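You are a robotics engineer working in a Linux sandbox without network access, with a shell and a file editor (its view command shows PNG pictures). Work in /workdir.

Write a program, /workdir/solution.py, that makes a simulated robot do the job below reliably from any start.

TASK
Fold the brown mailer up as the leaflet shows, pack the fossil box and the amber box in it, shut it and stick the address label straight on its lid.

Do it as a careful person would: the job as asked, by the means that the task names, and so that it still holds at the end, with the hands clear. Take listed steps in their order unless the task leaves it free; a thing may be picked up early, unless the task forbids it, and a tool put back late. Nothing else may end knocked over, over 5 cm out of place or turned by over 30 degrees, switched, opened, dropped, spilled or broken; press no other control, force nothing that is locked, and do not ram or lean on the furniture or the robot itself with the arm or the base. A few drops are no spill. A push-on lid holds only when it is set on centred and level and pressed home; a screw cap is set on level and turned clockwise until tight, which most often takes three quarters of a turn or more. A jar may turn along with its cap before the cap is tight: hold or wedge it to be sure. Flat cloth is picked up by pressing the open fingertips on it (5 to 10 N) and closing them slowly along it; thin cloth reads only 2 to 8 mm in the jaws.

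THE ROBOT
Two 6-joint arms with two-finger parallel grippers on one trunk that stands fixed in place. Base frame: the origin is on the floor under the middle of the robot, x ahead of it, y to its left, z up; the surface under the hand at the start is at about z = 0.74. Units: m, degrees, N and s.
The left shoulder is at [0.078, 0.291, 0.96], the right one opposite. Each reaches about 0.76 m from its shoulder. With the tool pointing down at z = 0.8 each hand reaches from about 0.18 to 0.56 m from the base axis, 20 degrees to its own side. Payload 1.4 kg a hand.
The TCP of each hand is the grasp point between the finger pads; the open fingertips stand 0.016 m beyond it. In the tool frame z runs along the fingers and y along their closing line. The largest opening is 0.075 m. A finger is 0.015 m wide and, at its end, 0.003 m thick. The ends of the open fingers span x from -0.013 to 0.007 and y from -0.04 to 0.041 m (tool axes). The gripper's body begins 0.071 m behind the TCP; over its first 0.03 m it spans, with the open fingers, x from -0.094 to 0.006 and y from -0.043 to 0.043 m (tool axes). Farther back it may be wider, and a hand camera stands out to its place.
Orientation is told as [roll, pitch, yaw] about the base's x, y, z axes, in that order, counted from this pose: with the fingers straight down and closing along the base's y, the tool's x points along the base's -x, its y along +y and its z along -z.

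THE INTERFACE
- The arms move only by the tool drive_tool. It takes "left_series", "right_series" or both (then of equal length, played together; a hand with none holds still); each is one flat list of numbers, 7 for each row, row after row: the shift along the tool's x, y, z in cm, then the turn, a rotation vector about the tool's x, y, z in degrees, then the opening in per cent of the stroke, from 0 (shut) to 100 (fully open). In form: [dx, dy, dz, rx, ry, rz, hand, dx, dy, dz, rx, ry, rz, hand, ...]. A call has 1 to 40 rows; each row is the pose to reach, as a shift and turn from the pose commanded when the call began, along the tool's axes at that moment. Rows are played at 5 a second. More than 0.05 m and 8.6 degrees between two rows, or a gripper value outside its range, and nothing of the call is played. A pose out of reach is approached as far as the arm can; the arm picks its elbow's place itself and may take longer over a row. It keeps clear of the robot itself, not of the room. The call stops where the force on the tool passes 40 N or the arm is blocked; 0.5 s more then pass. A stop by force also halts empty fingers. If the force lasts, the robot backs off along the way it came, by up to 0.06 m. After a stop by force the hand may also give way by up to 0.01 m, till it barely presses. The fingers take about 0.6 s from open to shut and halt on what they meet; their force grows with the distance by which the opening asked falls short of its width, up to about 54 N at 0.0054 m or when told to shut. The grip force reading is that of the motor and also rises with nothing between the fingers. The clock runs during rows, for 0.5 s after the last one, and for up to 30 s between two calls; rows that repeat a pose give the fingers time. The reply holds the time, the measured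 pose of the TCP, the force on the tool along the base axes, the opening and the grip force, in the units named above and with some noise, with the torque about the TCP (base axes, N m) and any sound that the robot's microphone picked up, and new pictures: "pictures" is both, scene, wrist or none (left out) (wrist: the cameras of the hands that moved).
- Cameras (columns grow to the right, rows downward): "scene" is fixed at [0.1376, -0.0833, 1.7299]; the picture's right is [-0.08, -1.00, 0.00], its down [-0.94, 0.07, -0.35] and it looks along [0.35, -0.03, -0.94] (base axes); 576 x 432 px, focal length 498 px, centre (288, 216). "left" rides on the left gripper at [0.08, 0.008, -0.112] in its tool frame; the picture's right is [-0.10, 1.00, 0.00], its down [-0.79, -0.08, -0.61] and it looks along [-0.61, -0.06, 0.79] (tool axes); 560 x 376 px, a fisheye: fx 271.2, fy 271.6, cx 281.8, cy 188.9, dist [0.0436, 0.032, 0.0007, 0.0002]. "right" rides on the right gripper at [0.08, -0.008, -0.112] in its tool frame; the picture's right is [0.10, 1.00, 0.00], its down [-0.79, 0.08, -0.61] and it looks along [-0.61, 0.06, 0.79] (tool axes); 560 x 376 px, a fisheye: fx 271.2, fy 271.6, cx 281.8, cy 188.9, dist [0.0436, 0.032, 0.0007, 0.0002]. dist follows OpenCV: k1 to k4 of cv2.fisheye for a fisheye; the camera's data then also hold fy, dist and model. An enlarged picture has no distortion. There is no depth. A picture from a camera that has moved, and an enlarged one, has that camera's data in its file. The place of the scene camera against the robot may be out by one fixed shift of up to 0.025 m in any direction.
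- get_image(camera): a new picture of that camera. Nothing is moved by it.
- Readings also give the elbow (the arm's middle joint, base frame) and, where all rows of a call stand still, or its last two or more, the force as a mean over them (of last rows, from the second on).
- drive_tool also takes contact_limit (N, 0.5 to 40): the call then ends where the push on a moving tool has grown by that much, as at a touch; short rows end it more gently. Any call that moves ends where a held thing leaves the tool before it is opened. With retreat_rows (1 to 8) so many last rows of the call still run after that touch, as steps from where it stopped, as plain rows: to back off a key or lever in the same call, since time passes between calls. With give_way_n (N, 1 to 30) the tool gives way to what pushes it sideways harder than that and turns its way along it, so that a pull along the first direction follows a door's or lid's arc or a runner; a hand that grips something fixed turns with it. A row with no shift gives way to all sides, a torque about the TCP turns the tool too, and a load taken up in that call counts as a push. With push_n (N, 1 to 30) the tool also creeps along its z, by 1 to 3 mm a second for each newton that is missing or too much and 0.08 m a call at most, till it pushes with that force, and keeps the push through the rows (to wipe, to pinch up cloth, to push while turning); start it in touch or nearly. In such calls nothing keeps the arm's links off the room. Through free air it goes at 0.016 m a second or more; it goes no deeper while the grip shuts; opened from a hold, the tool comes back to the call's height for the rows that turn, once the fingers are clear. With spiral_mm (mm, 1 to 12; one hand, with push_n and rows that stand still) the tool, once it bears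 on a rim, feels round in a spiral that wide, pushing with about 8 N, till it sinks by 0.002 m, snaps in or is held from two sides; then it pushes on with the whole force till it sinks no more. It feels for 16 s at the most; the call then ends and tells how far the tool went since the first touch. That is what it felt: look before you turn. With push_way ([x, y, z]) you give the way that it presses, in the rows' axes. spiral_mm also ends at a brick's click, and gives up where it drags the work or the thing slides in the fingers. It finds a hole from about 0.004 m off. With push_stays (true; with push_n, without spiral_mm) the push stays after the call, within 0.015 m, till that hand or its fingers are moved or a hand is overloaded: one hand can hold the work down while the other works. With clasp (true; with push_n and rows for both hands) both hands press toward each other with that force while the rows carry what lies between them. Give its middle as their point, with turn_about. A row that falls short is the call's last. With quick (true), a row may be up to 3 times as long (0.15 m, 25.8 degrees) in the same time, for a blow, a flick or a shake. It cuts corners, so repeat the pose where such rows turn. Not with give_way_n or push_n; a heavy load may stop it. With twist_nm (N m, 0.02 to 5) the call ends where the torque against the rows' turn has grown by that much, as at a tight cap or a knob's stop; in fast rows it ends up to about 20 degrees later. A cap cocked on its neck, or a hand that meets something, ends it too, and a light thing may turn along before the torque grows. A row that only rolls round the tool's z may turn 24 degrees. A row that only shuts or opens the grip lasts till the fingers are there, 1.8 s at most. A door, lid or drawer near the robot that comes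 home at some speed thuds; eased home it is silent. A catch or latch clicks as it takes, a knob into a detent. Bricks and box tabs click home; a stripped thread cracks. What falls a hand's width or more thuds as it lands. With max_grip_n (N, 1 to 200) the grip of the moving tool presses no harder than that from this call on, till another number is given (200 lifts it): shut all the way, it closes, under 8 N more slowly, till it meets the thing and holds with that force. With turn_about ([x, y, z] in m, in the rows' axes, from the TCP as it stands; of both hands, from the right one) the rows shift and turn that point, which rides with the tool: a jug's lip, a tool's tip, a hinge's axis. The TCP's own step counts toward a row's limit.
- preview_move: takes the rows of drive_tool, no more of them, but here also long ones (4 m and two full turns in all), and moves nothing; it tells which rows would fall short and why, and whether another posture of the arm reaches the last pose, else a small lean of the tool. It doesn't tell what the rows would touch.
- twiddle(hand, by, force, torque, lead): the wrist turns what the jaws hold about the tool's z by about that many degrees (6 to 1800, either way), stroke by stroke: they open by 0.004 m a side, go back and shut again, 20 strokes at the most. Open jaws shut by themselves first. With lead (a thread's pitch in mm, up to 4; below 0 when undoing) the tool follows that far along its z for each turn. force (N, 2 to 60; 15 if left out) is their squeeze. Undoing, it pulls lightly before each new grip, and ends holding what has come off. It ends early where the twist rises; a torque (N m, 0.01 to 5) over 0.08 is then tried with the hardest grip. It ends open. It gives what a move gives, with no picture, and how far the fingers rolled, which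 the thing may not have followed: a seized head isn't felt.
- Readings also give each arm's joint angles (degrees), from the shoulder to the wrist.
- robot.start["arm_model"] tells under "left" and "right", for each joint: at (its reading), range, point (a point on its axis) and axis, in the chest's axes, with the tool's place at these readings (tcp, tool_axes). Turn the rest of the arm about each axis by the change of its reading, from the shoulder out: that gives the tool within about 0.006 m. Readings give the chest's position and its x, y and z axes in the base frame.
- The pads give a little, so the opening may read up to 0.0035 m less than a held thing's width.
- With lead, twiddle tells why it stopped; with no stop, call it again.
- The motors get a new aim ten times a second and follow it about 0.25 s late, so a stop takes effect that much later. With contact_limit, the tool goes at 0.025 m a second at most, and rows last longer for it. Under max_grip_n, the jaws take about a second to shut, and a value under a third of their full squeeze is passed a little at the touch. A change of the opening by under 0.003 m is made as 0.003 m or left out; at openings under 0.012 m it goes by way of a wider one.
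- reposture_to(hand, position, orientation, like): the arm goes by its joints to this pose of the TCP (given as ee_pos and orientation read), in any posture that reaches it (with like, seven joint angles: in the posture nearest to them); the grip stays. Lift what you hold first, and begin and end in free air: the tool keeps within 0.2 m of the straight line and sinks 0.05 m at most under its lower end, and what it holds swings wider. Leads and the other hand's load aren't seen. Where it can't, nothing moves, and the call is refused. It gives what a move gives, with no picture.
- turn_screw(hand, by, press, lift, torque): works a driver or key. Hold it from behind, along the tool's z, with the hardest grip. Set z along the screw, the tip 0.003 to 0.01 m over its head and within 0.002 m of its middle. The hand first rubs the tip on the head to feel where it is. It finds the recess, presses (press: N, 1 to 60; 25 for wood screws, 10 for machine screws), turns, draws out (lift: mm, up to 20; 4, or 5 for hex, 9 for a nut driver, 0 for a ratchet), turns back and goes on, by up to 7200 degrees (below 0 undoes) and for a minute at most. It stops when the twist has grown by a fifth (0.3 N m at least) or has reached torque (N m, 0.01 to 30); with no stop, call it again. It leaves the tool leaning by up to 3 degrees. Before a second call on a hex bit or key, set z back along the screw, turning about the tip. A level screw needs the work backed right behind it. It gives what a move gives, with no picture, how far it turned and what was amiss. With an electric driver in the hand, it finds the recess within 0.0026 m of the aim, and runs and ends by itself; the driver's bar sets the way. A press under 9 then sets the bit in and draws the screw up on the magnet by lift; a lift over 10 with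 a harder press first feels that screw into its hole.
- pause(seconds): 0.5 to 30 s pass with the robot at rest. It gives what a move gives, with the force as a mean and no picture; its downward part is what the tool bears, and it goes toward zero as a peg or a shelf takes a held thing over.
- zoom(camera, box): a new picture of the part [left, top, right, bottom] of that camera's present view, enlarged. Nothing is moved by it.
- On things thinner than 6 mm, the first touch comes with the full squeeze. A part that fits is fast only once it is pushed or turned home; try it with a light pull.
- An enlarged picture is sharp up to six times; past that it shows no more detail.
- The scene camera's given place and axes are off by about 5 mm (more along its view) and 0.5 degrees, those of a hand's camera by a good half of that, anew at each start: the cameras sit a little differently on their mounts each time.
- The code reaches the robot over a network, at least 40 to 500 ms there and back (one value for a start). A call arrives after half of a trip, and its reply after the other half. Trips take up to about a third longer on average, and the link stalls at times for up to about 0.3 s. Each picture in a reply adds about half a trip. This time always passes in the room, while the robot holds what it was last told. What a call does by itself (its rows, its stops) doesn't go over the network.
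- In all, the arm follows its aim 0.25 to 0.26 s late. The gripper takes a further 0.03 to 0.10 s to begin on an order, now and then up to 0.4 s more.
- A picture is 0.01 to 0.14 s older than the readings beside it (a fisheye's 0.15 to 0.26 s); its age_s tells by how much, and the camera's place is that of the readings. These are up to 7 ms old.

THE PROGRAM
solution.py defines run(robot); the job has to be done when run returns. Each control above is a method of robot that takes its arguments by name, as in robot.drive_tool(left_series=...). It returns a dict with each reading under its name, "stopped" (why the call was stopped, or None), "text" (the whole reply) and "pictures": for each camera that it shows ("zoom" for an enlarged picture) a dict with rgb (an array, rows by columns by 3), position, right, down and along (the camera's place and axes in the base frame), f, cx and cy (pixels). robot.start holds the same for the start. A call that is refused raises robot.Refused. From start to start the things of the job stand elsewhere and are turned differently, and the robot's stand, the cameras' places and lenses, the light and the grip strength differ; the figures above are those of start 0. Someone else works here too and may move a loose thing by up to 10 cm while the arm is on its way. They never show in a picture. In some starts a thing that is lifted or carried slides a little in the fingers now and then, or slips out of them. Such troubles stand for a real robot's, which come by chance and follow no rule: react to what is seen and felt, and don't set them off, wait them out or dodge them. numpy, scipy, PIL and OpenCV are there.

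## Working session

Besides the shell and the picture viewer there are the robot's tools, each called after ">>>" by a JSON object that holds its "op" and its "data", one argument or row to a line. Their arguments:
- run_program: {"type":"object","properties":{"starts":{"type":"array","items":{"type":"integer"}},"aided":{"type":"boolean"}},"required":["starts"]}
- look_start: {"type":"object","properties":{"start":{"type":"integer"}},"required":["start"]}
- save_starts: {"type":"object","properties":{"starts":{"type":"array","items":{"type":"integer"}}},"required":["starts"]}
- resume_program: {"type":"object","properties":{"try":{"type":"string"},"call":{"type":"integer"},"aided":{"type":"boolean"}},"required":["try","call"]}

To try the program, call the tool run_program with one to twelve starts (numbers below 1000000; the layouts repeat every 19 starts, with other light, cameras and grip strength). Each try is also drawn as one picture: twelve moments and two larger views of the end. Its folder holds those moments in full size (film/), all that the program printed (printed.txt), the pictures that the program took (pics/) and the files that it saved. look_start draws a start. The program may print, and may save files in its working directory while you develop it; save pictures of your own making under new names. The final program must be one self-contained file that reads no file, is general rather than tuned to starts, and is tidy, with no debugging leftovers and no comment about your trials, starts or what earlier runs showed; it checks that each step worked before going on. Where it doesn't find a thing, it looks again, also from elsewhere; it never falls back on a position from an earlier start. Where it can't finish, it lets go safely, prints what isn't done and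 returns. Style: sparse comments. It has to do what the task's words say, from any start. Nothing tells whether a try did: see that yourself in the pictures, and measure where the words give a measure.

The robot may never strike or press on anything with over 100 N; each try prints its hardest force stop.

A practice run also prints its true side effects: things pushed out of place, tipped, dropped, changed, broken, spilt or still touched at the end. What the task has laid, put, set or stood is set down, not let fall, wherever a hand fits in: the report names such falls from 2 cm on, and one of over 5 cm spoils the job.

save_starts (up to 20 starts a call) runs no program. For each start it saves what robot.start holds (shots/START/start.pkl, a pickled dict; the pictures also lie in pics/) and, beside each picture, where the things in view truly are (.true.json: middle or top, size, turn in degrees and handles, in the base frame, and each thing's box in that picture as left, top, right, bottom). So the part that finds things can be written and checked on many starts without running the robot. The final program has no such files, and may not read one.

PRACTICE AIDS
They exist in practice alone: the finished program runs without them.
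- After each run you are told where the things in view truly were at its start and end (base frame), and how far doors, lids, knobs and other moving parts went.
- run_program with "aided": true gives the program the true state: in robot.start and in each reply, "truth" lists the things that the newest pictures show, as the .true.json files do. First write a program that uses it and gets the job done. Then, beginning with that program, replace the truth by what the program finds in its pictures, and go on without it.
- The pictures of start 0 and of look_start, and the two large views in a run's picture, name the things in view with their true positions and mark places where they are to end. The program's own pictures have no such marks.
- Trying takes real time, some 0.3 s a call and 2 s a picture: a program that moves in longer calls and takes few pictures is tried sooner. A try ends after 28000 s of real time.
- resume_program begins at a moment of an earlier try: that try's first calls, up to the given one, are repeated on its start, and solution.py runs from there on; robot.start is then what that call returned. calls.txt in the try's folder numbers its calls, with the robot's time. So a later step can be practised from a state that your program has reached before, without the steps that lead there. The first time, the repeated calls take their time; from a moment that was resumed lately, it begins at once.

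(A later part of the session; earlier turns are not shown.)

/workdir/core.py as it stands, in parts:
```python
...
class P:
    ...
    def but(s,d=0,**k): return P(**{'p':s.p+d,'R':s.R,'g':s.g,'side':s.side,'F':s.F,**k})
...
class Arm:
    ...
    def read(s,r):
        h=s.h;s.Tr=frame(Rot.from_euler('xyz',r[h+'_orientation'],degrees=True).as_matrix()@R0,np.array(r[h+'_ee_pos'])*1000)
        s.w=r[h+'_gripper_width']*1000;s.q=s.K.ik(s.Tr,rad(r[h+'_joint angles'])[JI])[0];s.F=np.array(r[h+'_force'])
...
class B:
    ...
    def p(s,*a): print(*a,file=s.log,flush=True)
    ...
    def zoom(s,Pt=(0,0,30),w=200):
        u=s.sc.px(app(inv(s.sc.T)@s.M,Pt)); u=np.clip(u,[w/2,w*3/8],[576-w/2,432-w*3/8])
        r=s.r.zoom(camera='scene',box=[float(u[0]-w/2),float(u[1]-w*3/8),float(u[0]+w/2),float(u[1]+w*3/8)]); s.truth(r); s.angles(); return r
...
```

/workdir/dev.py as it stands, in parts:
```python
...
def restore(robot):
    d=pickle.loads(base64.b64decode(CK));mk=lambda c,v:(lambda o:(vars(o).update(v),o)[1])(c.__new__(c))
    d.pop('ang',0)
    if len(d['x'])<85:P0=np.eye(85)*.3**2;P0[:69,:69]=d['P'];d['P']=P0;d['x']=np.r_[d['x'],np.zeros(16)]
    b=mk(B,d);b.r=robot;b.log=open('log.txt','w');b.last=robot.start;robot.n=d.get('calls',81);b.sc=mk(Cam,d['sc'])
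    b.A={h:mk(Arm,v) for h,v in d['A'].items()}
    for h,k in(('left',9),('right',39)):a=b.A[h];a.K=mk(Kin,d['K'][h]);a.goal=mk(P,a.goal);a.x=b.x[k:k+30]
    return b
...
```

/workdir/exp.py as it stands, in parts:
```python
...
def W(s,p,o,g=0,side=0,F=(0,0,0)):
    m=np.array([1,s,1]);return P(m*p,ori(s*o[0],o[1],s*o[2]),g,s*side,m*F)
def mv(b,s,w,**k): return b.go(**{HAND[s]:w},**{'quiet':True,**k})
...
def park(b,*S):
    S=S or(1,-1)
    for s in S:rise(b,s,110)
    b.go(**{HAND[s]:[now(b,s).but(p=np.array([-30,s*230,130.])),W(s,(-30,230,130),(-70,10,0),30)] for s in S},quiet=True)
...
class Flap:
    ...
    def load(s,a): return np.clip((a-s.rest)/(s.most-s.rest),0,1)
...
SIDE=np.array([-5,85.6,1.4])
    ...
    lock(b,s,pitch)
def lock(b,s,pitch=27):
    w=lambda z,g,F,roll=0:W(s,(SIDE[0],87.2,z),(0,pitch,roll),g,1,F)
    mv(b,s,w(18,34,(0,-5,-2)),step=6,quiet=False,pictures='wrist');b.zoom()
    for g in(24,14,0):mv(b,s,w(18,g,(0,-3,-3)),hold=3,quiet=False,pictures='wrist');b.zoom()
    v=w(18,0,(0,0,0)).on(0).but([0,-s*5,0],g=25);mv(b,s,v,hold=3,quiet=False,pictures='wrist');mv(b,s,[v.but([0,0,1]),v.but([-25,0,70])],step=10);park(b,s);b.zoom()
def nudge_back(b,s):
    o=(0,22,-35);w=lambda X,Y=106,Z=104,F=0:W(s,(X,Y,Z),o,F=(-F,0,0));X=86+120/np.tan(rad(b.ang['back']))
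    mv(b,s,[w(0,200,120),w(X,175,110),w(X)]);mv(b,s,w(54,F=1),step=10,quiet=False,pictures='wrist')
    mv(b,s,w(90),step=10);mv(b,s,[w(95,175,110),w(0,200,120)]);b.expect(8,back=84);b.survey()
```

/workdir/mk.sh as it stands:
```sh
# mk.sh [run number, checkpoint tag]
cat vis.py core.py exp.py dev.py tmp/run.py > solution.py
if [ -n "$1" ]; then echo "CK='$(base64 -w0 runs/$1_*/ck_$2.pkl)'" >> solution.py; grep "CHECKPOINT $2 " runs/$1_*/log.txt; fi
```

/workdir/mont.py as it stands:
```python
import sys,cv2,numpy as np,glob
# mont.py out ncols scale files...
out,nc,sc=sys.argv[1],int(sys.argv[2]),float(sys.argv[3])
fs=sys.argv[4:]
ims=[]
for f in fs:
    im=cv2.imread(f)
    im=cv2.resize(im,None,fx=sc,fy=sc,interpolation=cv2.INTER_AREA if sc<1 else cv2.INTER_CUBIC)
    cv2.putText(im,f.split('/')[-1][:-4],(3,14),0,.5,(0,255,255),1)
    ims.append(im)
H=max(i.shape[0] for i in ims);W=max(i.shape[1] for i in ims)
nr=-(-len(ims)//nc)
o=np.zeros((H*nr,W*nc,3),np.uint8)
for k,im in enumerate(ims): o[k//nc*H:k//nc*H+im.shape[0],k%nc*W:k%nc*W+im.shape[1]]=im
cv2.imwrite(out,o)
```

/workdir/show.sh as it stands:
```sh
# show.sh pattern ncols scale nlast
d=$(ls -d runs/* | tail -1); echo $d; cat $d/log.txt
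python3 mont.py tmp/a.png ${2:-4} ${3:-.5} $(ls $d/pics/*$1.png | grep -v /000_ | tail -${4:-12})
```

>>> {"op": "resume_program", "data": {
  "try": "runs/056_start15",
  "call": 174,
  "aided": true
}}

```text
start 15: the program ran to its end; ended at 501 s after 45 calls; force stops 0; side effects: swap box is still touched; swap box front is still touched; picture: runs/058_start15/film.png
truly, at the start (base frame, m): brown mailer middle [0.359, -0.015, 0.741], turned -81.0 degrees; fossil box middle [0.484, 0.263, 0.753], turned -87.0 degrees; brown mailer inside top [0.363, -0.015, 0.743], turned -81.0 degrees; amber box middle [0.388, 0.258, 0.753], turned -87.0 degrees; address label middle [0.444, -0.408, 0.815], turned -64.0 degrees; brown mailer right front ear middle [0.295, -0.133, 0.741], turned to -0.0 degrees (shut 90.0, open 0.0); brown mailer left inner wall middle [0.33, 0.163, 0.741], turned to 0.0 degrees (shut 90.0, open 0.0); brown mailer right outer wall middle [0.378, -0.129, 0.741], turned to -0.0 degrees (shut 90.0, open 0.0); brown mailer left wall top middle [0.335, 0.131, 0.741], turned to 0.0 degrees (shut 90.0, open 0.0); brown mailer right wall top middle [0.383, -0.162, 0.741], turned to 0.0 degrees (shut 90.0, open 0.0); brown mailer left outer wall middle [0.341, 0.099, 0.741], turned to -0.0 degrees (shut 90.0, open 0.0); brown mailer front wall middle [0.277, -0.028, 0.741], turned to 0.0 degrees (shut 90.0, open 0.0); brown mailer right inner wall middle [0.388, -0.194, 0.741], turned to 0.0 degrees (shut 90.0, open 0.0); swap tray middle [0.436, 0.26, 0.746], turned -87.0 degrees; brown mailer left back ear middle [0.423, 0.103, 0.741], turned to 0.0 degrees (shut 90.0, open 0.0); brown mailer right back ear middle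 [0.457, -0.107, 0.741], turned to 0.0 degrees (shut 90.0, open 0.0)
truly, at the end (base frame, m): brown mailer middle [0.394, -0.034, 0.742], turned -95.0 degrees; fossil box middle [0.484, 0.263, 0.753], turned -87.0 degrees; brown mailer inside top [0.398, -0.034, 0.743], turned -95.0 degrees; amber box middle [0.388, 0.258, 0.753], turned -87.0 degrees; address label middle [0.444, -0.408, 0.815], turned -64.0 degrees; brown mailer right front ear middle [0.33, -0.135, 0.77], turned to 0.0 degrees (shut 90.0, open 0.0); brown mailer front wall middle [0.34, -0.029, 0.771], turned to 89.4 degrees (shut 90.0, open 0.0); brown mailer right outer wall middle [0.383, -0.149, 0.742], turned to 0.2 degrees (shut 90.0, open 0.0); brown mailer right wall top middle [0.38, -0.182, 0.742], turned to -0.0 degrees (shut 90.0, open 0.0); brown mailer right back ear middle [0.444, -0.145, 0.769], turned to -8.5 degrees (shut 90.0, open 0.0); brown mailer back wall middle [0.45, -0.039, 0.771], turned to 85.4 degrees (shut 90.0, open 0.0); brown mailer right inner wall middle [0.377, -0.214, 0.742], turned to 0.0 degrees (shut 90.0, open 0.0); brown mailer left front ear middle [0.371, 0.051, 0.77], turned to 89.5 degrees (shut 90.0, open 0.0); brown mailer left inner wall middle [0.401, 0.042, 0.774], turned to 102.9 degrees (shut 90.0, open 0.0); brown mailer right lid wing middle [0.446, -0.135, 0.853], turned to 1.3 degrees (shut 90.0, open 0.0); brown mailer left outer wall middle [0.401, 0.052, 0.771], turned to 89.4 degrees (shut 90.0, open 0.0)
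truly, parts that move: brown mailer right front ear turns from 90 (shut) to 0 (open) degrees: -0 at the start, -0 to -0 on the way, 0 at the end; brown mailer left inner wall turns from 90 (shut) to 0 (open) degrees: 0 at the start, -3.9 to 108.7 on the way, 102.9 at the end; brown mailer right outer wall turns from 90 (shut) to 0 (open) degrees: -0 at the start, -0 to 0.2 on the way, 0.2 at the end; brown mailer left wall top turns from 90 (shut) to 0 (open) degrees: 0 at the start, -0.1 to 98.7 on the way, 71.1 at the end; brown mailer right wall top turns from 90 (shut) to 0 (open) degrees: 0 at the start, 0 to 0 on the way, -0 at the end; brown mailer left outer wall turns from 90 (shut) to 0 (open) degrees: -0 at the start, -0 to 90.4 on the way, 89.4 at the end; brown mailer front wall turns from 90 (shut) to 0 (open) degrees: 0 at the start, 0 to 90.7 on the way, 89.4 at the end; brown mailer right inner wall turns from 90 (shut) to 0 (open) degrees: 0 at the start, 0 to 0 on the way, 0 at the end
```

```bash
cd /workdir; bash show.sh zoom 4 .5 8 | uniq | cut -c1-200
```

```text
runs/058_start15
 l t 421.4 want [ 54. 106. 104.] err [ 2.8  2.9 -0.4] rot [ 0.  -0.4  0.5] F [-1.4 -0.5  0.1] w 0.0
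   t 421.4 [0.391, -0.033, 0.742] -5.0 0 back=92 front=90 earBL=87 earFL=82 wingL=13 lid=4 earBR=-8
look scene 179 n 242 M [391.6 -34.5] [-5.2] ([0.391, -0.033], -5.0) front=89(90) back=87(86) earFL=82(82) earBL=87 earBR=-7(-8)
CHECKPOINT g call 179
 l t 435.4 want [ -5.  207.2  -2. ] err [-0.7  2.3  2.6] rot [0.2 0.1 0.2] F [ 0.4 -3.6 -3.9] w 30.1
 l t 437.9 want [ -5.7 170.9  68.9] err [-3.5 -6.8 -3.1] rot [-1.2  0.7 -0.3] F [ 0.2 -0.8  0.2] w 29.8
   t 437.9 [0.391, -0.033, 0.742] -5.0 0 front=90 earBL=87 earFL=82 wingL=2 topL=13 earBR=-8
look scene 186 n 250 M [391.7 -34.4] [-5.2] ([0.391, -0.033], -5.0) front=89(90) back=87 earFL=82(82) earBL=87(87) topL=12(13) earBR=-7(-8)
 l t 444.7 want [ -5.  217.8  20.5] err [ 2.2  0.2 -0.1] rot [0.  0.1 0.2] F [-0.3  0.   0.3] w 29.8
 l t 445.9 want [ -5.  217.8   7. ] err [-0.1  0.9  0.2] rot [0.1 0.1 0.2] F [ 0.1 -0.3 -0.3] w 29.8
 l t 447.5 want [ -5.  202.3   7. ] err [-2.3  0.8 -1.3] rot [-0.1  0.3  0.2] F [ 0.2 -0.9  1. ] w 29.8
 l t 451.0 want [ -5.  153.   54.8] err [3.4 2.8 2.4] rot [ 0.3 -0.7  0.5] F [-0.  -2.  -0.8] w 29.9
   t 451.0 [0.391, -0.033, 0.741] -5.0 0 front=90 earBL=87 earFL=82 innerL=14 wingL=2 outerL=11 topL=55 earBR=-8
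 l t 454.4 want [ -5.  152.5  55.6] err [2.7 1.2 1.7] rot [ 0.3 -0.6  0.2] F [-0.1 -0.6  0.6] w 1.9
   t 454.4 [0.391, -0.033, 0.742] -5.0 0 front=90 earBL=87 earFL=82 innerL=11 wingL=2 outerL=11 topL=58 earBR=-8
 l t 457.8 want [ -5.   86.  103.2] err [ 4.3 -6.5  3.8] rot [-1.7 -0.8 -0.3] F [-0.2 -3.  -0.1] w 1.9
   t 457.8 [0.392, -0.033, 0.742] -5.0 0 front=90 earBL=90 earFL=90 innerL=-4 wingL=2 outerL=90 topL=15 lid=1
   t 457.8 [0.392, -0.034, 0.742] -5.0 0 front=90 earBL=90 earFL=90 innerL=-4 wingL=2 outerL=90 topL=15 lid=1
look left 199 n 151 M [392.4 -34.6] [-5.3] ([0.392, -0.034], -5.0) front=89(90) back=87(86) earFL=82 earBL=87 outerL=44 topL=23(23) earBR=-7(-8)
    moved [-0.3 -0.1  1.5]
look scene 200 n 225 M [392.4 -34.6] [-5.3] ([0.392, -0.034], -5.0) front=89(90) back=87(86) earFL=83 earBL=87 outerL=43 topL=23(23) earBR=-7(-8)
CHECKPOINT h call 200
 l t 472.6 want [ -5.  152.1  56.1] err [-1.   2.5 -0.5] rot [-0.4  0.2  0.1] F [ 1.  -1.8 -1.2] w 43.7
 l t 476.9 want [-5.  58.4 67.8] err [-1.4 -2.1 -0.8] rot [0.5 0.1 0.2] F [-0.5 -0.4 -1.2] w 43.8
   t 476.9 [0.392, -0.034, 0.741] -5.0 0 back=86 front=90 earBL=90 earFL=90 innerL=10 wingL=2 outerL=90 topL=75
 l t 479.4 want [-5.  87.2 35. ] err [-1.3  0.6  3.9] rot [ 0.2 -0.1 -0.4] F [ 1.6 -5.3 -6.3] w 21.1
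   t 479.4 [0.392, -0.034, 0.741] -5.0 0 back=86 front=90 earBL=90 earFL=90 innerL=51 wingL=2 outerL=90 topL=99
CHECKPOINT i call 205
 l t 481.4 want [-5.  87.2 18. ] err [1.4 0.8 9.4] rot [ 0.4 -0.9  0.1] F [ 2.2 -5.9 -7.6] w 32.6
   t 481.4 [0.392, -0.034, 0.741] -5.0 0 back=86 front=90 earBL=90 earFL=90 innerL=48 wingL=2 outerL=90 topL=98
   TEXT ['stopped in row 6 (left hand): the held thing left the tool; the commanded pose is now the measured one']
 l t 485.0 want [-5.  87.2 18. ] err [ 2.5 -1.3  7. ] rot [ 0.1 -1.2 -0.2] F [ 1.3 -3.3 -6.7] w 24.2
   t 485.0 [0.394, -0.033, 0.741] -5.0 0 back=86 front=89 earBL=90 earFL=90 innerL=60 wingL=2 outerL=90 topL=98
   t 485.0 [0.394, -0.034, 0.741] -5.0 0 back=86 front=89 earBL=90 earFL=90 innerL=60 wingL=2 outerL=90 topL=98
 l t 487.1 want [-5.  87.2 18. ] err [ 3.3 -1.5  7.1] rot [-1.7 -0.4  0. ] F [ 1.2 -3.1 -6.4] w 18.2
   t 487.1 [0.394, -0.034, 0.741] -5.0 0 back=86 front=89 earBL=90 earFL=90 innerL=83 wingL=2 outerL=90 topL=83
   t 487.1 [0.394, -0.034, 0.741] -5.0 0 back=86 front=89 earBL=90 earFL=90 innerL=83 wingL=2 outerL=90 topL=82
 l t 489.7 want [-5.  87.2 18. ] err [ 3.5 -1.5  7.4] rot [-1.3 -0.7 -1.1] F [ 1.2 -2.8 -6.3] w 8.8
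   t 489.7 [0.394, -0.034, 0.742] -5.0 0 back=86 front=89 earBL=90 earFL=90 innerL=109 wingL=2 outerL=90 topL=72
 l t 492.0 want [-5.  82.2 18. ] err [-0.6 -3.5  2.4] rot [-0.5 -0.4 -0.3] F [ 0.8  0.3 -1.4] w 23.4
   t 492.0 [0.394, -0.034, 0.741] -5.0 0 back=85 front=89 earBL=89 earFL=90 innerL=103 wingL=2 outerL=89 topL=71
   t 500.8 [0.394, -0.034, 0.742] -5.0 0 back=85 front=89 earFL=90 innerL=103 outerL=89 earBR=-8 wingR=1
```

```bash
cd /workdir; ls runs/058_start15/pics | grep png | tail -16 | tr '\n' ' '; tail -22 runs/058_start15/calls.txt | cut -c1-100; python3 mont.py tmp/a.png 2 1 $(ls runs/058_start15/pics/*left.png | tail -3) $(ls runs/058_start15/pics/*zoom.png | tail -1)
```

```text
246_zoom.png 248_left.png 249_zoom.png 250_left.png 251_zoom.png 252_left.png 253_zoom.png 254_left.png 255_left.png 256_zoom.png 257_left.png 259_zoom.png 260_left.png 261_zoom.png 262_left.png 266_zoom.png 198 467.0 s drive_tool
199 467.2 s get_image
200 468.8 s zoom
201 472.6 s drive_tool
202 476.9 s drive_tool
203 477.1 s zoom
204 479.4 s drive_tool
205 479.6 s zoom
206 481.4 s drive_tool
207 481.6 s zoom
208 483.7 s drive_tool
209 485.0 s drive_tool
210 485.2 s zoom
211 487.1 s drive_tool
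212 487.3 s zoom
213 489.7 s drive_tool
214 489.9 s zoom
215 492.0 s drive_tool
216 494.5 s drive_tool
217 496.0 s drive_tool
218 500.8 s drive_tool
219 501.0 s zoom
```

View /workdir/tmp/a.png

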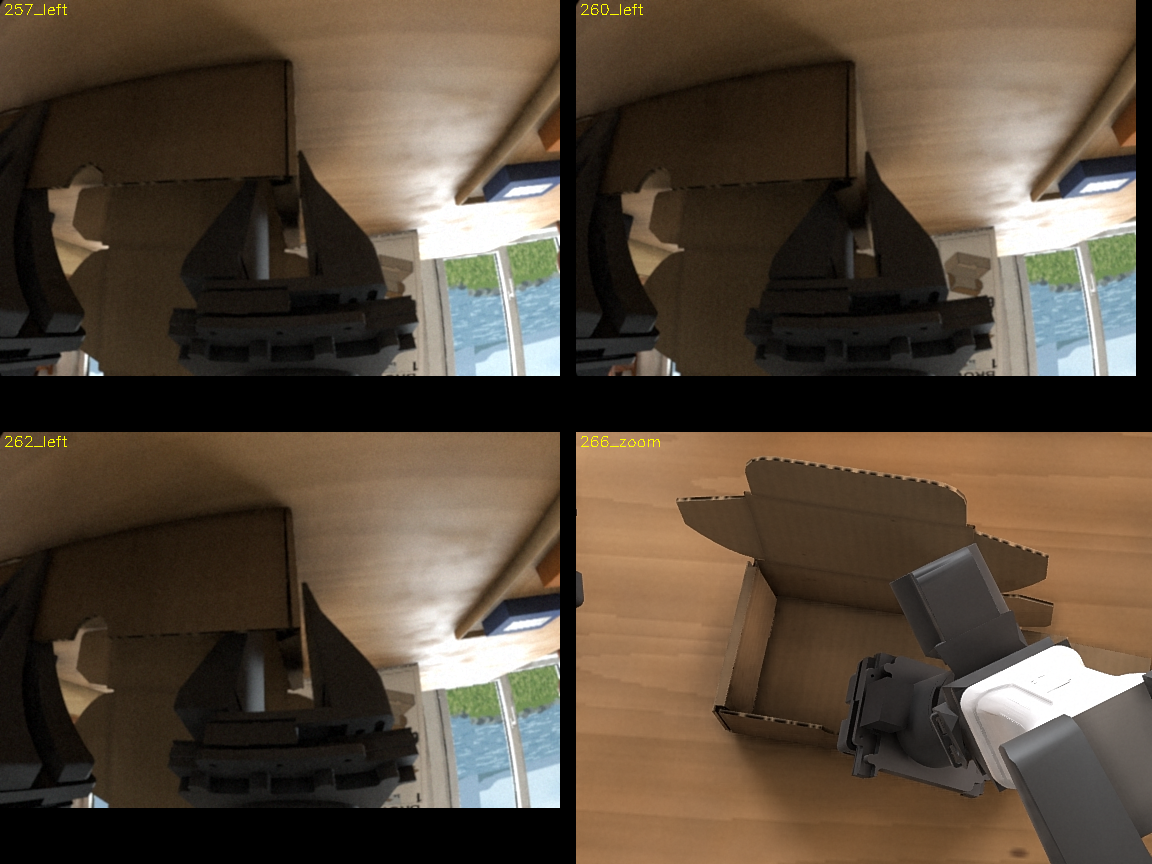

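```bash
cd /workdir; python3 -c "
import cv2,numpy as np
a=cv2.imread('runs/058_start15/pics/266_zoom.png');print(a.shape)
c=a[110:330,120:300];c=cv2.resize(c,None,fx=3.5,fy=3.5,interpolation=cv2.INTER_CUBIC);c=np.clip((c/255.)**.7*300,0,255).astype('u1');cv2.imwrite('tmp/a.png',c)"; ls runs/058_start15/film | head -20; python3 - <<'E'
import pickle,json,glob
t=json.load(open(glob.glob('/workdir/shots/15/pics/*scene.true.json')[0]))
t=t['things'] if isinstance(t,dict) else t
for x in t:
    if 'mailer' in x['name'] and ('right' in x['name'] or x['name'] in('brown mailer','brown mailer inside')):print({k:v for k,v in x.items() if k not in('box',)})
E
```

```text
(432, 576, 3)
00_346s.png
01_369s.png
02_369s.png
03_391s.png
04_413s.png
05_413s.png
06_435s.png
07_435s.png
08_462s.png
09_487s.png
10_487s.png
11_501s.png
{'name': 'brown mailer', 'centre': [0.359, -0.015, 0.741], 'size': [0.171, 0.108, 0.003], 'yaw': -81.0, 'tilt': 0, 'foot_top_z': [0.74, 0.743]}
{'name': 'brown mailer inside', 'top': [0.363, -0.015, 0.743], 'size': [0.127, 0.081], 'yaw': -81.0}
{'name': 'brown mailer right front ear', 'centre': [0.295, -0.133, 0.741], 'handles': [[0.302, -0.151, 0.741]], 'moves': 'turns', 'axis': [-0.99, -0.16, 0.0], 'pivot': [0.289, -0.11, 0.741], 'now': -0.0, 'shut_open': [90.0, 0.0]}
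{'name': 'brown mailer right outer wall', 'centre': [0.378, -0.129, 0.741], 'moves': 'turns', 'axis': [-0.99, -0.16, 0.0], 'pivot': [0.373, -0.1, 0.741], 'now': -0.0, 'shut_open': [90.0, 0.0]}
{'name': 'brown mailer right wall top', 'centre': [0.383, -0.162, 0.741], 'moves': 'turns', 'axis': [-0.99, -0.16, 0.0], 'pivot': [0.382, -0.158, 0.741], 'now': 0.0, 'shut_open': [90.0, 0.0]}
{'name': 'brown mailer right inner wall', 'centre': [0.388, -0.194, 0.741], 'handles': [[0.391, -0.215, 0.741]], 'moves': 'turns', 'axis': [-0.99, -0.16, 0.0], 'pivot': [0.383, -0.165, 0.741], 'now': 0.0, 'shut_open': [90.0, 0.0]}
{'name': 'brown mailer right back ear', 'centre': [0.457, -0.107, 0.741], 'handles': [[0.456, -0.126, 0.741]], 'moves': 'turns', 'axis': [-0.99, -0.16, 0.0], 'pivot': [0.455, -0.083, 0.741], 'now': 0.0, 'shut_open': [90.0, 0.0]}
```

View /workdir/tmp/a.png

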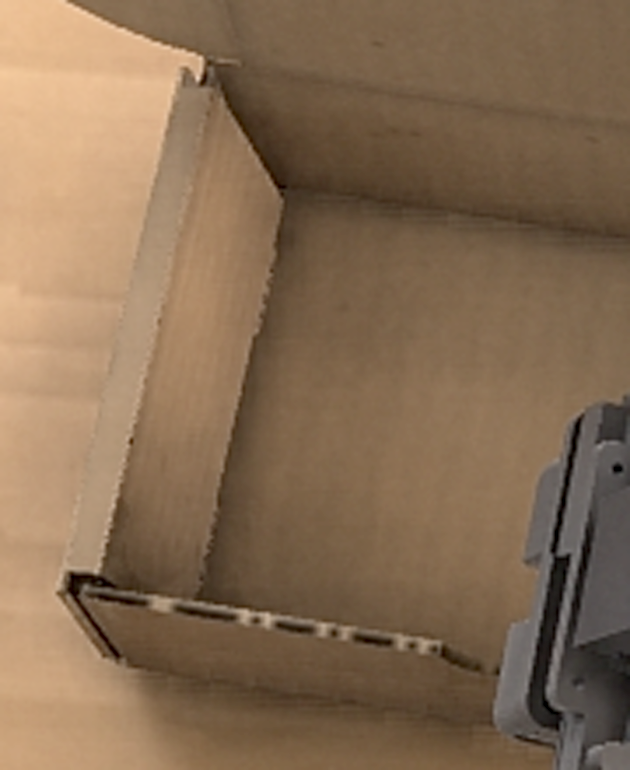

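```bash
cd /workdir
python3 - <<'E'
s=open('exp.py').read()
a=s.index("def lock(");b=s.index("def nudge_back")
s=s[:a]+'''def lock(b,s,pitch=27):
    w=lambda z,g,F,roll=0:W(s,(SIDE[0],87.2,z),(0,pitch,roll),g,1,F)
    mv(b,s,w(20,34,(0,-5,-2)),step=6,quiet=False,pictures='wrist')
    mv(b,s,w(20,16,(0,-3,-3)),hold=3,quiet=False,pictures='wrist')
    v=W(s,(SIDE[0],82.2,20),(0,pitch,0),0,0,(0,-1,-3))
    for n in(3,6,12):mv(b,s,v,hold=8,quiet=False,pictures='wrist',max_grip_n=n)
    mv(b,s,v.but(F=(0,0,-20)),hold=8,quiet=False,pictures='wrist')
    mv(b,s,v,hold=8,quiet=False,pictures='wrist',max_grip_n=200)
    mv(b,s,v.but(F=(0,0,-20)),hold=8,quiet=False,pictures='wrist');mv(b,s,v)
    v=v.but(g=25,F=(0,0,0));mv(b,s,v,hold=3,quiet=False,pictures='wrist');mv(b,s,[v.but([0,0,1]),v.but([-25,0,70])],step=10);park(b,s);b.zoom()
'''+s[b:]
open('exp.py','w').write(s)
E
cat > tmp/run.py <<'E'
ANG=dict(back=65,front=90)
def main(robot):
    b=restore(robot);lock(b,1)
E
bash mk.sh 058 i
```

```text
CHECKPOINT i call 205
```

>>> {"op": "resume_program", "data": {
  "try": "runs/058_start15",
  "call": 205,
  "aided": true
}}

```text
start 15: the program ran to its end; ended at 518 s after 14 calls; force stops 0; side effects: swap box is still touched; swap box front is still touched; picture: runs/059_start15/film.png
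truly, at the start (base frame, m): brown mailer middle [0.359, -0.015, 0.741], turned -81.0 degrees; fossil box middle [0.484, 0.263, 0.753], turned -87.0 degrees; brown mailer inside top [0.363, -0.015, 0.743], turned -81.0 degrees; amber box middle [0.388, 0.258, 0.753], turned -87.0 degrees; address label middle [0.444, -0.408, 0.815], turned -64.0 degrees; brown mailer right front ear middle [0.295, -0.133, 0.741], turned to -0.0 degrees (shut 90.0, open 0.0); brown mailer left inner wall middle [0.33, 0.163, 0.741], turned to 0.0 degrees (shut 90.0, open 0.0); brown mailer right outer wall middle [0.378, -0.129, 0.741], turned to -0.0 degrees (shut 90.0, open 0.0); brown mailer left wall top middle [0.335, 0.131, 0.741], turned to 0.0 degrees (shut 90.0, open 0.0); brown mailer right wall top middle [0.383, -0.162, 0.741], turned to 0.0 degrees (shut 90.0, open 0.0); brown mailer left outer wall middle [0.341, 0.099, 0.741], turned to -0.0 degrees (shut 90.0, open 0.0); brown mailer front wall middle [0.277, -0.028, 0.741], turned to 0.0 degrees (shut 90.0, open 0.0); brown mailer right inner wall middle [0.388, -0.194, 0.741], turned to 0.0 degrees (shut 90.0, open 0.0); swap tray middle [0.436, 0.26, 0.746], turned -87.0 degrees; brown mailer left back ear middle [0.423, 0.103, 0.741], turned to 0.0 degrees (shut 90.0, open 0.0); brown mailer right back ear middle [0.457, -0.107, 0.741], turned to 0.0 degrees (shut 90.0, open 0.0)
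truly, at the end (base frame, m): brown mailer middle [0.392, -0.034, 0.741], turned -95.0 degrees; fossil box middle [0.484, 0.263, 0.753], turned -87.0 degrees; brown mailer inside top [0.396, -0.034, 0.743], turned -95.0 degrees; amber box middle [0.388, 0.258, 0.753], turned -87.0 degrees; address label middle [0.444, -0.408, 0.815], turned -64.0 degrees; brown mailer right front ear middle [0.329, -0.135, 0.77], turned to 0.0 degrees (shut 90.0, open 0.0); brown mailer front wall middle [0.338, -0.029, 0.771], turned to 89.9 degrees (shut 90.0, open 0.0); brown mailer right outer wall middle [0.382, -0.149, 0.742], turned to 0.0 degrees (shut 90.0, open 0.0); brown mailer right wall top middle [0.379, -0.182, 0.742], turned to -0.0 degrees (shut 90.0, open 0.0); brown mailer right back ear middle [0.442, -0.144, 0.769], turned to -8.4 degrees (shut 90.0, open 0.0); brown mailer back wall middle [0.448, -0.039, 0.771], turned to 85.7 degrees (shut 90.0, open 0.0); brown mailer right inner wall middle [0.376, -0.214, 0.742], turned to 0.0 degrees (shut 90.0, open 0.0); brown mailer left front ear middle [0.369, 0.052, 0.77], turned to 86.4 degrees (shut 90.0, open 0.0); brown mailer left wall top middle [0.402, 0.087, 0.791], turned to 55.2 degrees (shut 90.0, open 0.0); brown mailer right lid wing middle [0.444, -0.135, 0.853], turned to 1.3 degrees (shut 90.0, open 0.0); brown mailer lid middle [0.453, -0.039, 0.853], turned to 1.3 degrees (shut 90.0, open 0.0)
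truly, parts that move: brown mailer right front ear turns from 90 (shut) to 0 (open) degrees: -0 at the start, -0 to -0 on the way, 0 at the end; brown mailer left inner wall turns from 90 (shut) to 0 (open) degrees: 0 at the start, -3.9 to 91.4 on the way, 52 at the end; brown mailer right outer wall turns from 90 (shut) to 0 (open) degrees: -0 at the start, -0 to -0 on the way, 0 at the end; brown mailer left wall top turns from 90 (shut) to 0 (open) degrees: 0 at the start, -0.1 to 98.7 on the way, 55.2 at the end; brown mailer right wall top turns from 90 (shut) to 0 (open) degrees: 0 at the start, 0 to 0 on the way, -0 at the end; brown mailer left outer wall turns from 90 (shut) to 0 (open) degrees: -0 at the start, -0 to 90.4 on the way, 51.5 at the end; brown mailer front wall turns from 90 (shut) to 0 (open) degrees: 0 at the start, 0 to 90.3 on the way, 89.9 at the end; brown mailer right inner wall turns from 90 (shut) to 0 (open) degrees: 0 at the start, 0 to 0 on the way, 0 at the end
```

```bash
cd /workdir; bash show.sh zoom 4 .5 8 | uniq | cut -c1-200
```

```text
runs/059_start15
 l t 481.4 want [-5.  87.2 20. ] err [1.1 0.8 9.1] rot [ 0.7 -0.8  0.1] F [ 2.1 -5.8 -7.4] w 32.6
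   t 481.4 [0.392, -0.034, 0.741] -5.0 0 back=86 front=90 earBL=90 earFL=90 innerL=47 wingL=2 outerL=90 topL=98
 l t 483.3 want [-5.  87.2 20. ] err [ 1.6 -1.6  8.2] rot [-1.1 -0.3 -0.1] F [ 1.9 -3.3 -7.6] w 19.2
   t 483.3 [0.392, -0.034, 0.741] -5.0 0 back=86 front=90 earBL=90 earFL=90 innerL=73 wingL=2 outerL=90 topL=90
 l t 486.2 want [-5.  82.2 20. ] err [ 2.9 -4.1  8.6] rot [-1.3 -0.8 -0.1] F [ 1.6 -1.3 -7.3] w 19.8
   t 486.2 [0.392, -0.034, 0.741] -5.0 0 back=86 front=90 earBL=89 earFL=89 innerL=71 wingL=2 outerL=89 topL=92
 l t 489.1 want [-5.  82.2 20. ] err [ 2.9 -4.   8.6] rot [-1.3 -0.8  0. ] F [ 1.6 -1.3 -7.4] w 19.7
   t 489.1 [0.392, -0.034, 0.741] -5.0 0 back=86 front=90 earBL=89 earFL=89 innerL=72 wingL=2 outerL=89 topL=91
 l t 492.1 want [-5.  82.2 20. ] err [ 3.  -3.9  8.6] rot [-1.3 -0.7 -0. ] F [ 1.6 -1.3 -7.3] w 19.4
   t 492.1 [0.392, -0.034, 0.741] -5.0 0 back=86 front=90 earBL=89 earFL=89 innerL=72 wingL=2 outerL=89 topL=91
 l t 496.2 want [-5.  82.2 20. ] err [ 2.  -5.2  6. ] rot [-2.1  0.  -0.3] F [  1.    0.2 -22.7] w 19.8
   t 496.2 [0.392, -0.034, 0.741] -5.0 0 back=86 front=90 earBL=89 earFL=89 innerL=73 wingL=2 outerL=89 topL=90
 l t 500.3 want [-5.  82.2 20. ] err [ 2.  -4.8  5.6] rot [-2.1 -0.  -0.1] F [ 1.  -0.8 -5.5] w 17.6
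   t 500.3 [0.392, -0.034, 0.741] -6.0 0 back=86 front=90 earBL=89 earFL=90 innerL=84 wingL=2 outerL=90 topL=83
 l t 504.5 want [-5.  82.2 20. ] err [ 0.9 -5.7  5.9] rot [-2.3  0.2 -0.4] F [  1.3   0.2 -23. ] w 16.6
   t 504.5 [0.392, -0.035, 0.741] -6.0 0 back=86 front=90 earBL=89 earFL=89 innerL=87 wingL=2 outerL=89 topL=80
 l t 509.0 want [-5.  82.2 20. ] err [ 3.7 -4.1  6.5] rot [-1.6 -0.7 -0. ] F [ 0.8 -0.  -2.7] w 25.0
   t 509.0 [0.392, -0.035, 0.741] -6.0 0 back=86 front=90 earBL=89 earFL=89 innerL=82 wingL=2 outerL=88 topL=78
   t 517.9 [0.392, -0.034, 0.741] -5.0 0 back=86 front=90 earFL=86 topL=55 lid=1 earBR=-8 wingR=1
```

```bash
cd /workdir; python3 - <<'E'
s=open('exp.py').read()
a=s.index("def lock(");b=s.index("def nudge_back")
s=s[:a]+'''def lock(b,s,pitch=27):
    w=lambda z,g,F,roll=0:W(s,(SIDE[0],87.2,z),(0,pitch,roll),g,1,F)
    c=lambda z,g,F=(0,0,0),Y=82.2:W(s,(SIDE[0],Y,z),(0,pitch,0),g,0,F)
    def go(t,v,**k):b.p(t);mv(b,s,v,quiet=False,pictures='wrist',**{'hold':3,**k})
    go('low',[w(33,45,(0,-4,0)),w(20,45,(0,-4,0))],step=6)
    go('A',[w(21,30,(0,-3,0)),w(24,15,(0,-2,1)),w(26,0,(0,0,1))],step=2)
    go('open',c(26,22));go('down',c(13,22),step=4)
    go('B',c(13,0),max_grip_n=6,hold=10);go('push',c(13,0,(0,0,-12)),hold=10);go('open',[c(13,0),c(13,22)])
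    go('C',c(13,0,(0,0,-4)),max_grip_n=14,hold=10);go('push',c(13,0,(0,0,-22)),hold=10);go('open',[c(13,0),c(13,22)])
    go('E',[c(13,22,(0,k,0),88) for k in np.linspace(0,7,20)]);go('back',c(13,22))
    v=c(13,22);mv(b,s,[v.but([0,0,1]),v.but([-25,0,70])],step=10);park(b,s);b.zoom()
'''+s[b:]
open('exp.py','w').write(s)
E
bash mk.sh 058 i
```

```text
CHECKPOINT i call 205
```

>>> {"op": "resume_program", "data": {
  "try": "runs/058_start15",
  "call": 205,
  "aided": true
}}

```text
start 15: the program ran to its end; ended at 529 s after 16 calls; force stops 0; side effects: swap box is still touched; swap box front is still touched; picture: runs/060_start15/film.png
truly, at the start (base frame, m): brown mailer middle [0.359, -0.015, 0.741], turned -81.0 degrees; fossil box middle [0.484, 0.263, 0.753], turned -87.0 degrees; brown mailer inside top [0.363, -0.015, 0.743], turned -81.0 degrees; amber box middle [0.388, 0.258, 0.753], turned -87.0 degrees; address label middle [0.444, -0.408, 0.815], turned -64.0 degrees; brown mailer right front ear middle [0.295, -0.133, 0.741], turned to -0.0 degrees (shut 90.0, open 0.0); brown mailer left inner wall middle [0.33, 0.163, 0.741], turned to 0.0 degrees (shut 90.0, open 0.0); brown mailer right outer wall middle [0.378, -0.129, 0.741], turned to -0.0 degrees (shut 90.0, open 0.0); brown mailer left wall top middle [0.335, 0.131, 0.741], turned to 0.0 degrees (shut 90.0, open 0.0); brown mailer right wall top middle [0.383, -0.162, 0.741], turned to 0.0 degrees (shut 90.0, open 0.0); brown mailer left outer wall middle [0.341, 0.099, 0.741], turned to -0.0 degrees (shut 90.0, open 0.0); brown mailer front wall middle [0.277, -0.028, 0.741], turned to 0.0 degrees (shut 90.0, open 0.0); brown mailer right inner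 wall middle [0.388, -0.194, 0.741], turned to 0.0 degrees (shut 90.0, open 0.0); swap tray middle [0.436, 0.26, 0.746], turned -87.0 degrees; brown mailer left back ear middle [0.423, 0.103, 0.741], turned to 0.0 degrees (shut 90.0, open 0.0); brown mailer right back ear middle [0.457, -0.107, 0.741], turned to 0.0 degrees (shut 90.0, open 0.0)
truly, at the end (base frame, m): brown mailer middle [0.391, -0.034, 0.742], turned -95.0 degrees; fossil box middle [0.484, 0.263, 0.753], turned -87.0 degrees; brown mailer inside top [0.395, -0.034, 0.743], turned -95.0 degrees; amber box middle [0.388, 0.258, 0.753], turned -87.0 degrees; address label middle [0.444, -0.408, 0.815], turned -64.0 degrees; brown mailer right front ear middle [0.329, -0.135, 0.77], turned to 0.0 degrees (shut 90.0, open 0.0); brown mailer front wall middle [0.338, -0.029, 0.771], turned to 89.9 degrees (shut 90.0, open 0.0); brown mailer right outer wall middle [0.382, -0.149, 0.742], turned to 0.3 degrees (shut 90.0, open 0.0); brown mailer right wall top middle [0.379, -0.182, 0.742], turned to -0.0 degrees (shut 90.0, open 0.0); brown mailer right back ear middle [0.442, -0.144, 0.769], turned to -8.4 degrees (shut 90.0, open 0.0); brown mailer back wall middle [0.448, -0.039, 0.771], turned to 85.1 degrees (shut 90.0, open 0.0); brown mailer right inner wall middle [0.376, -0.214, 0.742], turned to 0.0 degrees (shut 90.0, open 0.0); brown mailer left front ear middle [0.368, 0.052, 0.77], turned to 86.4 degrees (shut 90.0, open 0.0); brown mailer left wall top middle [0.402, 0.087, 0.791], turned to 54.2 degrees (shut 90.0, open 0.0); brown mailer right lid wing middle [0.445, -0.135, 0.853], turned to 1.3 degrees (shut 90.0, open 0.0); brown mailer lid middle [0.454, -0.039, 0.853], turned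 to 1.2 degrees (shut 90.0, open 0.0)
truly, parts that move: brown mailer right front ear turns from 90 (shut) to 0 (open) degrees: -0 at the start, -0 to -0 on the way, 0 at the end; brown mailer left inner wall turns from 90 (shut) to 0 (open) degrees: 0 at the start, 0 to 88.8 on the way, 51.6 at the end; brown mailer right outer wall turns from 90 (shut) to 0 (open) degrees: -0 at the start, -0 to 0.3 on the way, 0.3 at the end; brown mailer left wall top turns from 90 (shut) to 0 (open) degrees: 0 at the start, 0 to 98.7 on the way, 54.2 at the end; brown mailer right wall top turns from 90 (shut) to 0 (open) degrees: 0 at the start, 0 to 0 on the way, -0 at the end; brown mailer left outer wall turns from 90 (shut) to 0 (open) degrees: -0 at the start, -0 to 90.4 on the way, 51.5 at the end; brown mailer front wall turns from 90 (shut) to 0 (open) degrees: 0 at the start, 0 to 89.9 on the way, 89.9 at the end; brown mailer right inner wall turns from 90 (shut) to 0 (open) degrees: 0 at the start, 0 to 0 on the way, 0 at the end
```

```bash
cd /workdir; bash show.sh zoom 4 .5 8 | uniq | cut -c1-200
```

```text
runs/060_start15
low
 l t 481.9 want [-5.  87.2 20. ] err [1.5 0.6 9.9] rot [ 0.6 -1.4  0.3] F [ 2.2 -4.6 -5.6] w 45.4
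   t 481.9 [0.392, -0.034, 0.741] -5.0 0 back=86 front=90 earBL=90 earFL=90 innerL=38 wingL=2 outerL=90 topL=95
A
 l t 484.0 want [-5.  87.2 26. ] err [3.7 1.1 2.7] rot [-2.7 -0.   0.2] F [-0.3  0.9  0.9] w 15.7
   t 484.0 [0.393, -0.035, 0.742] -6.0 0 back=86 front=90 earBL=89 earFL=89 innerL=88 wingL=2 outerL=89 topL=80
open
 l t 486.0 want [-5.  82.2 26. ] err [ 2.9 -3.8  4.4] rot [-1.  -1.1  0.2] F [ 0.4  0.2 -1.6] w 21.8
   t 486.0 [0.393, -0.035, 0.741] -6.0 0 back=86 front=89 earBL=89 earFL=89 innerL=76 wingL=2 outerL=89 topL=84
down
 l t 488.1 want [-5.  82.2 13. ] err [ 4.2 -4.7  9. ] rot [-0.5 -1.5  0.3] F [ 1.4 -0.2 -4.2] w 21.8
   t 488.1 [0.393, -0.035, 0.741] -6.0 0 back=86 front=89 earBL=89 earFL=89 innerL=75 wingL=2 outerL=89 topL=89
B
 l t 491.8 want [-5.  82.2 13. ] err [ 4.2 -4.2  8.5] rot [-0.5 -1.5  0.3] F [ 1.3 -0.2 -3.9] w 19.4
   t 491.8 [0.393, -0.035, 0.741] -6.0 0 back=86 front=89 earBL=89 earFL=90 innerL=84 wingL=2 outerL=90 topL=82
push
 l t 496.0 want [-5.  82.2 13. ] err [ 4.9 -6.   9.3] rot [-0.7 -1.7  0.2] F [  1.3   0.  -16. ] w 19.4
   t 496.0 [0.393, -0.035, 0.741] -6.0 0 back=86 front=89 earBL=89 earFL=89 innerL=84 wingL=2 outerL=89 topL=82
open
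 l t 499.4 want [-5.  82.2 13. ] err [ 4.  -3.9  7.8] rot [-0.3 -1.6  0.4] F [ 1.2 -0.2 -3.6] w 21.4
   t 499.4 [0.393, -0.035, 0.741] -6.0 0 back=86 front=89 earBL=89 earFL=89 innerL=82 wingL=2 outerL=89 topL=83
C
 l t 502.9 want [-5.  82.2 13. ] err [ 4.1 -5.   8.7] rot [-0.4 -1.7  0.3] F [ 1.4 -0.1 -8. ] w 18.7
   t 502.9 [0.393, -0.035, 0.741] -6.0 0 back=86 front=89 earBL=90 earFL=90 innerL=87 wingL=2 outerL=90 topL=80
push
 l t 507.6 want [-5.  82.2 13. ] err [ 3.2 -5.5  5.6] rot [-1.  -1.3  0.1] F [  0.7   0.3 -24.2] w 19.0
   t 507.6 [0.393, -0.035, 0.741] -6.0 0 back=86 front=89 earBL=90 earFL=90 innerL=88 wingL=2 outerL=90 topL=79
open
 l t 511.9 want [-5.  82.2 13. ] err [ 4.1 -3.8  5. ] rot [-0.4 -1.4  0.5] F [ 0.3  0.1 -1.7] w 21.8
   t 511.9 [0.393, -0.035, 0.741] -6.0 0 back=86 front=90 earBL=89 earFL=89 innerL=85 wingL=2 outerL=89 topL=81
E
 l t 517.6 want [-5. 88. 13.] err [ 3.6 -7.8  4.2] rot [-1.7 -1.  -0.4] F [ 0.1  7.9 -0.8] w 22.2
   t 517.6 [0.392, -0.035, 0.741] -6.0 0 back=86 front=90 earBL=89 earFL=89 innerL=89 wingL=2 outerL=89 topL=80
back
 l t 520.0 want [-5.  82.2 13. ] err [ 2.7 -4.5  3. ] rot [-0.8 -0.9  0. ] F [ 0.1  0.4 -0.7] w 21.8
   t 520.0 [0.392, -0.034, 0.742] -6.0 0 back=86 front=90 earBL=89 earFL=89 innerL=84 wingL=2 outerL=89 topL=82
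   t 528.8 [0.391, -0.034, 0.741] -5.0 0 back=85 front=90 earFL=86 topL=54 lid=1 earBR=-8 wingR=1
```

```bash
cd /workdir
python3 - <<'E'
s=open('exp.py').read()
a=s.index("def lock(");b=s.index("def nudge_back")
s=s[:a]+'''def lock(b,s,pitch=27):
    c=lambda z,g,F=(0,0,0),Y=82.2,roll=0:W(s,(SIDE[0],Y,z),(0,pitch,roll),g,0,F)
    def go(t,v,**k):b.p(t);mv(b,s,v,quiet=False,pictures='wrist',**{'hold':3,**k})
    go('low',[c(30,24,(0,-3,-6),76,4),c(14,28,(0,-3,-10),74,4)],step=4)
    go('ease',c(14,28,(0,-3,0),74,4),hold=0)
    go('A',c(15,0,(0,0,0),82,4),hold=8)
    go('light',c(15,0),max_grip_n=11,hold=6)
    go('push',c(12,0,(0,0,-26)),hold=15);go('ease',c(12,0));go('open',c(12,22),max_grip_n=200)
    v=c(13,26);mv(b,s,[v.but([0,0,1]),v.but([-25,0,70])],step=10);park(b,s);b.zoom()
'''+s[b:]
open('exp.py','w').write(s)
E
bash mk.sh 058 i
```

```text
CHECKPOINT i call 205
```

>>> {"op": "resume_program", "data": {
  "try": "runs/058_start15",
  "call": 205,
  "aided": true
}}

```text
start 15: the program ran to its end; ended at 512 s after 11 calls; force stops 0; side effects: swap box is still touched; swap box front is still touched; picture: runs/061_start15/film.png
truly, at the start (base frame, m): brown mailer middle [0.359, -0.015, 0.741], turned -81.0 degrees; fossil box middle [0.484, 0.263, 0.753], turned -87.0 degrees; brown mailer inside top [0.363, -0.015, 0.743], turned -81.0 degrees; amber box middle [0.388, 0.258, 0.753], turned -87.0 degrees; address label middle [0.444, -0.408, 0.815], turned -64.0 degrees; brown mailer right front ear middle [0.295, -0.133, 0.741], turned to -0.0 degrees (shut 90.0, open 0.0); brown mailer left inner wall middle [0.33, 0.163, 0.741], turned to 0.0 degrees (shut 90.0, open 0.0); brown mailer right outer wall middle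 [0.378, -0.129, 0.741], turned to -0.0 degrees (shut 90.0, open 0.0); brown mailer left wall top middle [0.335, 0.131, 0.741], turned to 0.0 degrees (shut 90.0, open 0.0); brown mailer right wall top middle [0.383, -0.162, 0.741], turned to 0.0 degrees (shut 90.0, open 0.0); brown mailer left outer wall middle [0.341, 0.099, 0.741], turned to -0.0 degrees (shut 90.0, open 0.0); brown mailer front wall middle [0.277, -0.028, 0.741], turned to 0.0 degrees (shut 90.0, open 0.0); brown mailer right inner wall middle [0.388, -0.194, 0.741], turned to 0.0 degrees (shut 90.0, open 0.0); swap tray middle [0.436, 0.26, 0.746], turned -87.0 degrees; brown mailer left back ear middle [0.423, 0.103, 0.741], turned to 0.0 degrees (shut 90.0, open 0.0); brown mailer right back ear middle [0.457, -0.107, 0.741], turned to 0.0 degrees (shut 90.0, open 0.0)
truly, at the end (base frame, m): brown mailer middle [0.393, -0.035, 0.742], turned -96.0 degrees; fossil box middle [0.484, 0.263, 0.753], turned -87.0 degrees; brown mailer inside top [0.397, -0.036, 0.743], turned -96.0 degrees; amber box middle [0.388, 0.258, 0.753], turned -87.0 degrees; address label middle [0.444, -0.408, 0.815], turned -64.0 degrees; brown mailer right front ear middle [0.328, -0.135, 0.77], turned to 0.0 degrees (shut 90.0, open 0.0); brown mailer front wall middle [0.339, -0.029, 0.771], turned to 89.5 degrees (shut 90.0, open 0.0); brown mailer right outer wall middle [0.381, -0.15, 0.742], turned to 0.1 degrees (shut 90.0, open 0.0); brown mailer right wall top middle [0.378, -0.183, 0.742], turned to -0.0 degrees (shut 90.0, open 0.0); brown mailer right back ear middle [0.44, -0.147, 0.769], turned to -8.5 degrees (shut 90.0, open 0.0); brown mailer back wall middle [0.448, -0.041, 0.771], turned to 87.9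 degrees (shut 90.0, open 0.0); brown mailer right inner wall middle [0.374, -0.215, 0.742], turned to 0.0 degrees (shut 90.0, open 0.0); brown mailer left front ear middle [0.372, 0.05, 0.77], turned to 89.5 degrees (shut 90.0, open 0.0); brown mailer right lid wing middle [0.439, -0.137, 0.853], turned to 1.3 degrees (shut 90.0, open 0.0); brown mailer left inner wall middle [0.402, 0.043, 0.772], turned to 97.6 degrees (shut 90.0, open 0.0); brown mailer lid middle [0.45, -0.041, 0.853], turned to 1.2 degrees (shut 90.0, open 0.0)
truly, parts that move: brown mailer right front ear turns from 90 (shut) to 0 (open) degrees: -0 at the start, -0 to -0 on the way, 0 at the end; brown mailer left inner wall turns from 90 (shut) to 0 (open) degrees: 0 at the start, 0 to 111.9 on the way, 97.6 at the end; brown mailer right outer wall turns from 90 (shut) to 0 (open) degrees: -0 at the start, -0 to 0.1 on the way, 0.1 at the end; brown mailer left wall top turns from 90 (shut) to 0 (open) degrees: 0 at the start, 0 to 98.7 on the way, 82 at the end; brown mailer right wall top turns from 90 (shut) to 0 (open) degrees: 0 at the start, 0 to 0 on the way, -0 at the end; brown mailer left outer wall turns from 90 (shut) to 0 (open) degrees: -0 at the start, -0 to 90.4 on the way, 89.6 at the end; brown mailer front wall turns from 90 (shut) to 0 (open) degrees: 0 at the start, 0 to 89.7 on the way, 89.5 at the end; brown mailer right inner wall turns from 90 (shut) to 0 (open) degrees: 0 at the start, 0 to 0 on the way, 0 at the end
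```

```bash
cd /workdir; bash show.sh zoom 4 .5 8 | uniq | cut -c1-200
```

```text
runs/061_start15
low
 l t 482.5 want [-5. 74. 14.] err [ 0.3 -0.5  7.8] rot [-0.6 -0.6  0.7] F [  1.9  -3.5 -14.6] w 26.9
   t 482.5 [0.392, -0.034, 0.741] -5.0 0 back=86 front=90 earBL=90 earFL=90 innerL=60 wingL=2 outerL=90 topL=99
ease
 l t 484.4 want [-5. 74. 14.] err [-1.2  1.3  6.4] rot [-0.1 -0.3  0.7] F [ 1.9 -3.7 -4.3] w 26.9
   t 484.4 [0.392, -0.034, 0.742] -5.0 0 back=86 front=90 earBL=90 earFL=90 innerL=60 wingL=2 outerL=90 topL=98
A
 l t 487.6 want [-5. 82. 15.] err [2.6 0.5 6.6] rot [-0.3 -0.8  0.5] F [ 1.1 -0.6 -3.5] w 9.0
   t 487.6 [0.393, -0.035, 0.741] -6.0 0 back=86 front=90 earBL=90 earFL=90 innerL=112 wingL=2 outerL=90 topL=68
light
 l t 490.1 want [-5.  82.2 15. ] err [2.6 0.  6.1] rot [ 0.4 -0.8 -0.6] F [ 1.1 -0.6 -3.3] w 9.0
   t 490.1 [0.393, -0.035, 0.741] -6.0 0 back=86 front=89 earBL=90 earFL=90 innerL=112 wingL=2 outerL=90 topL=68
push
   TEXT ['heard: click, click']
 l t 496.4 want [-5.  82.2 12. ] err [ 0.2 -2.2 -4.2] rot [-0.5  0.2 -1.2] F [ -1.3   0.9 -22.7] w 9.1
   t 496.4 [0.393, -0.035, 0.741] -6.0 0 back=88 front=89 earBL=90 earFL=90 innerL=98 wingL=2 outerL=90 topL=82
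ease
 l t 500.4 want [-5.  82.2 12. ] err [-0.3 -0.3 -5.7] rot [-0.1  0.3 -0.9] F [-1.6  0.7  3.9] w 9.1
   t 500.4 [0.393, -0.035, 0.742] -6.0 0 back=88 front=89 earBL=90 earFL=90 innerL=98 wingL=2 outerL=90 topL=82
open
 l t 502.5 want [-5.  82.2 12. ] err [3.1 1.4 0.1] rot [ 0.2 -0.6 -0.5] F [-0.8 -0.2  0.7] w 23.2
   t 502.5 [0.393, -0.035, 0.742] -6.0 0 back=88 front=90 earBL=90 earFL=90 innerL=98 wingL=2 outerL=90 topL=82
   t 511.4 [0.393, -0.035, 0.742] -6.0 0 back=88 front=90 earFL=90 innerL=98 lid=1 earBR=-8 wingR=1
```

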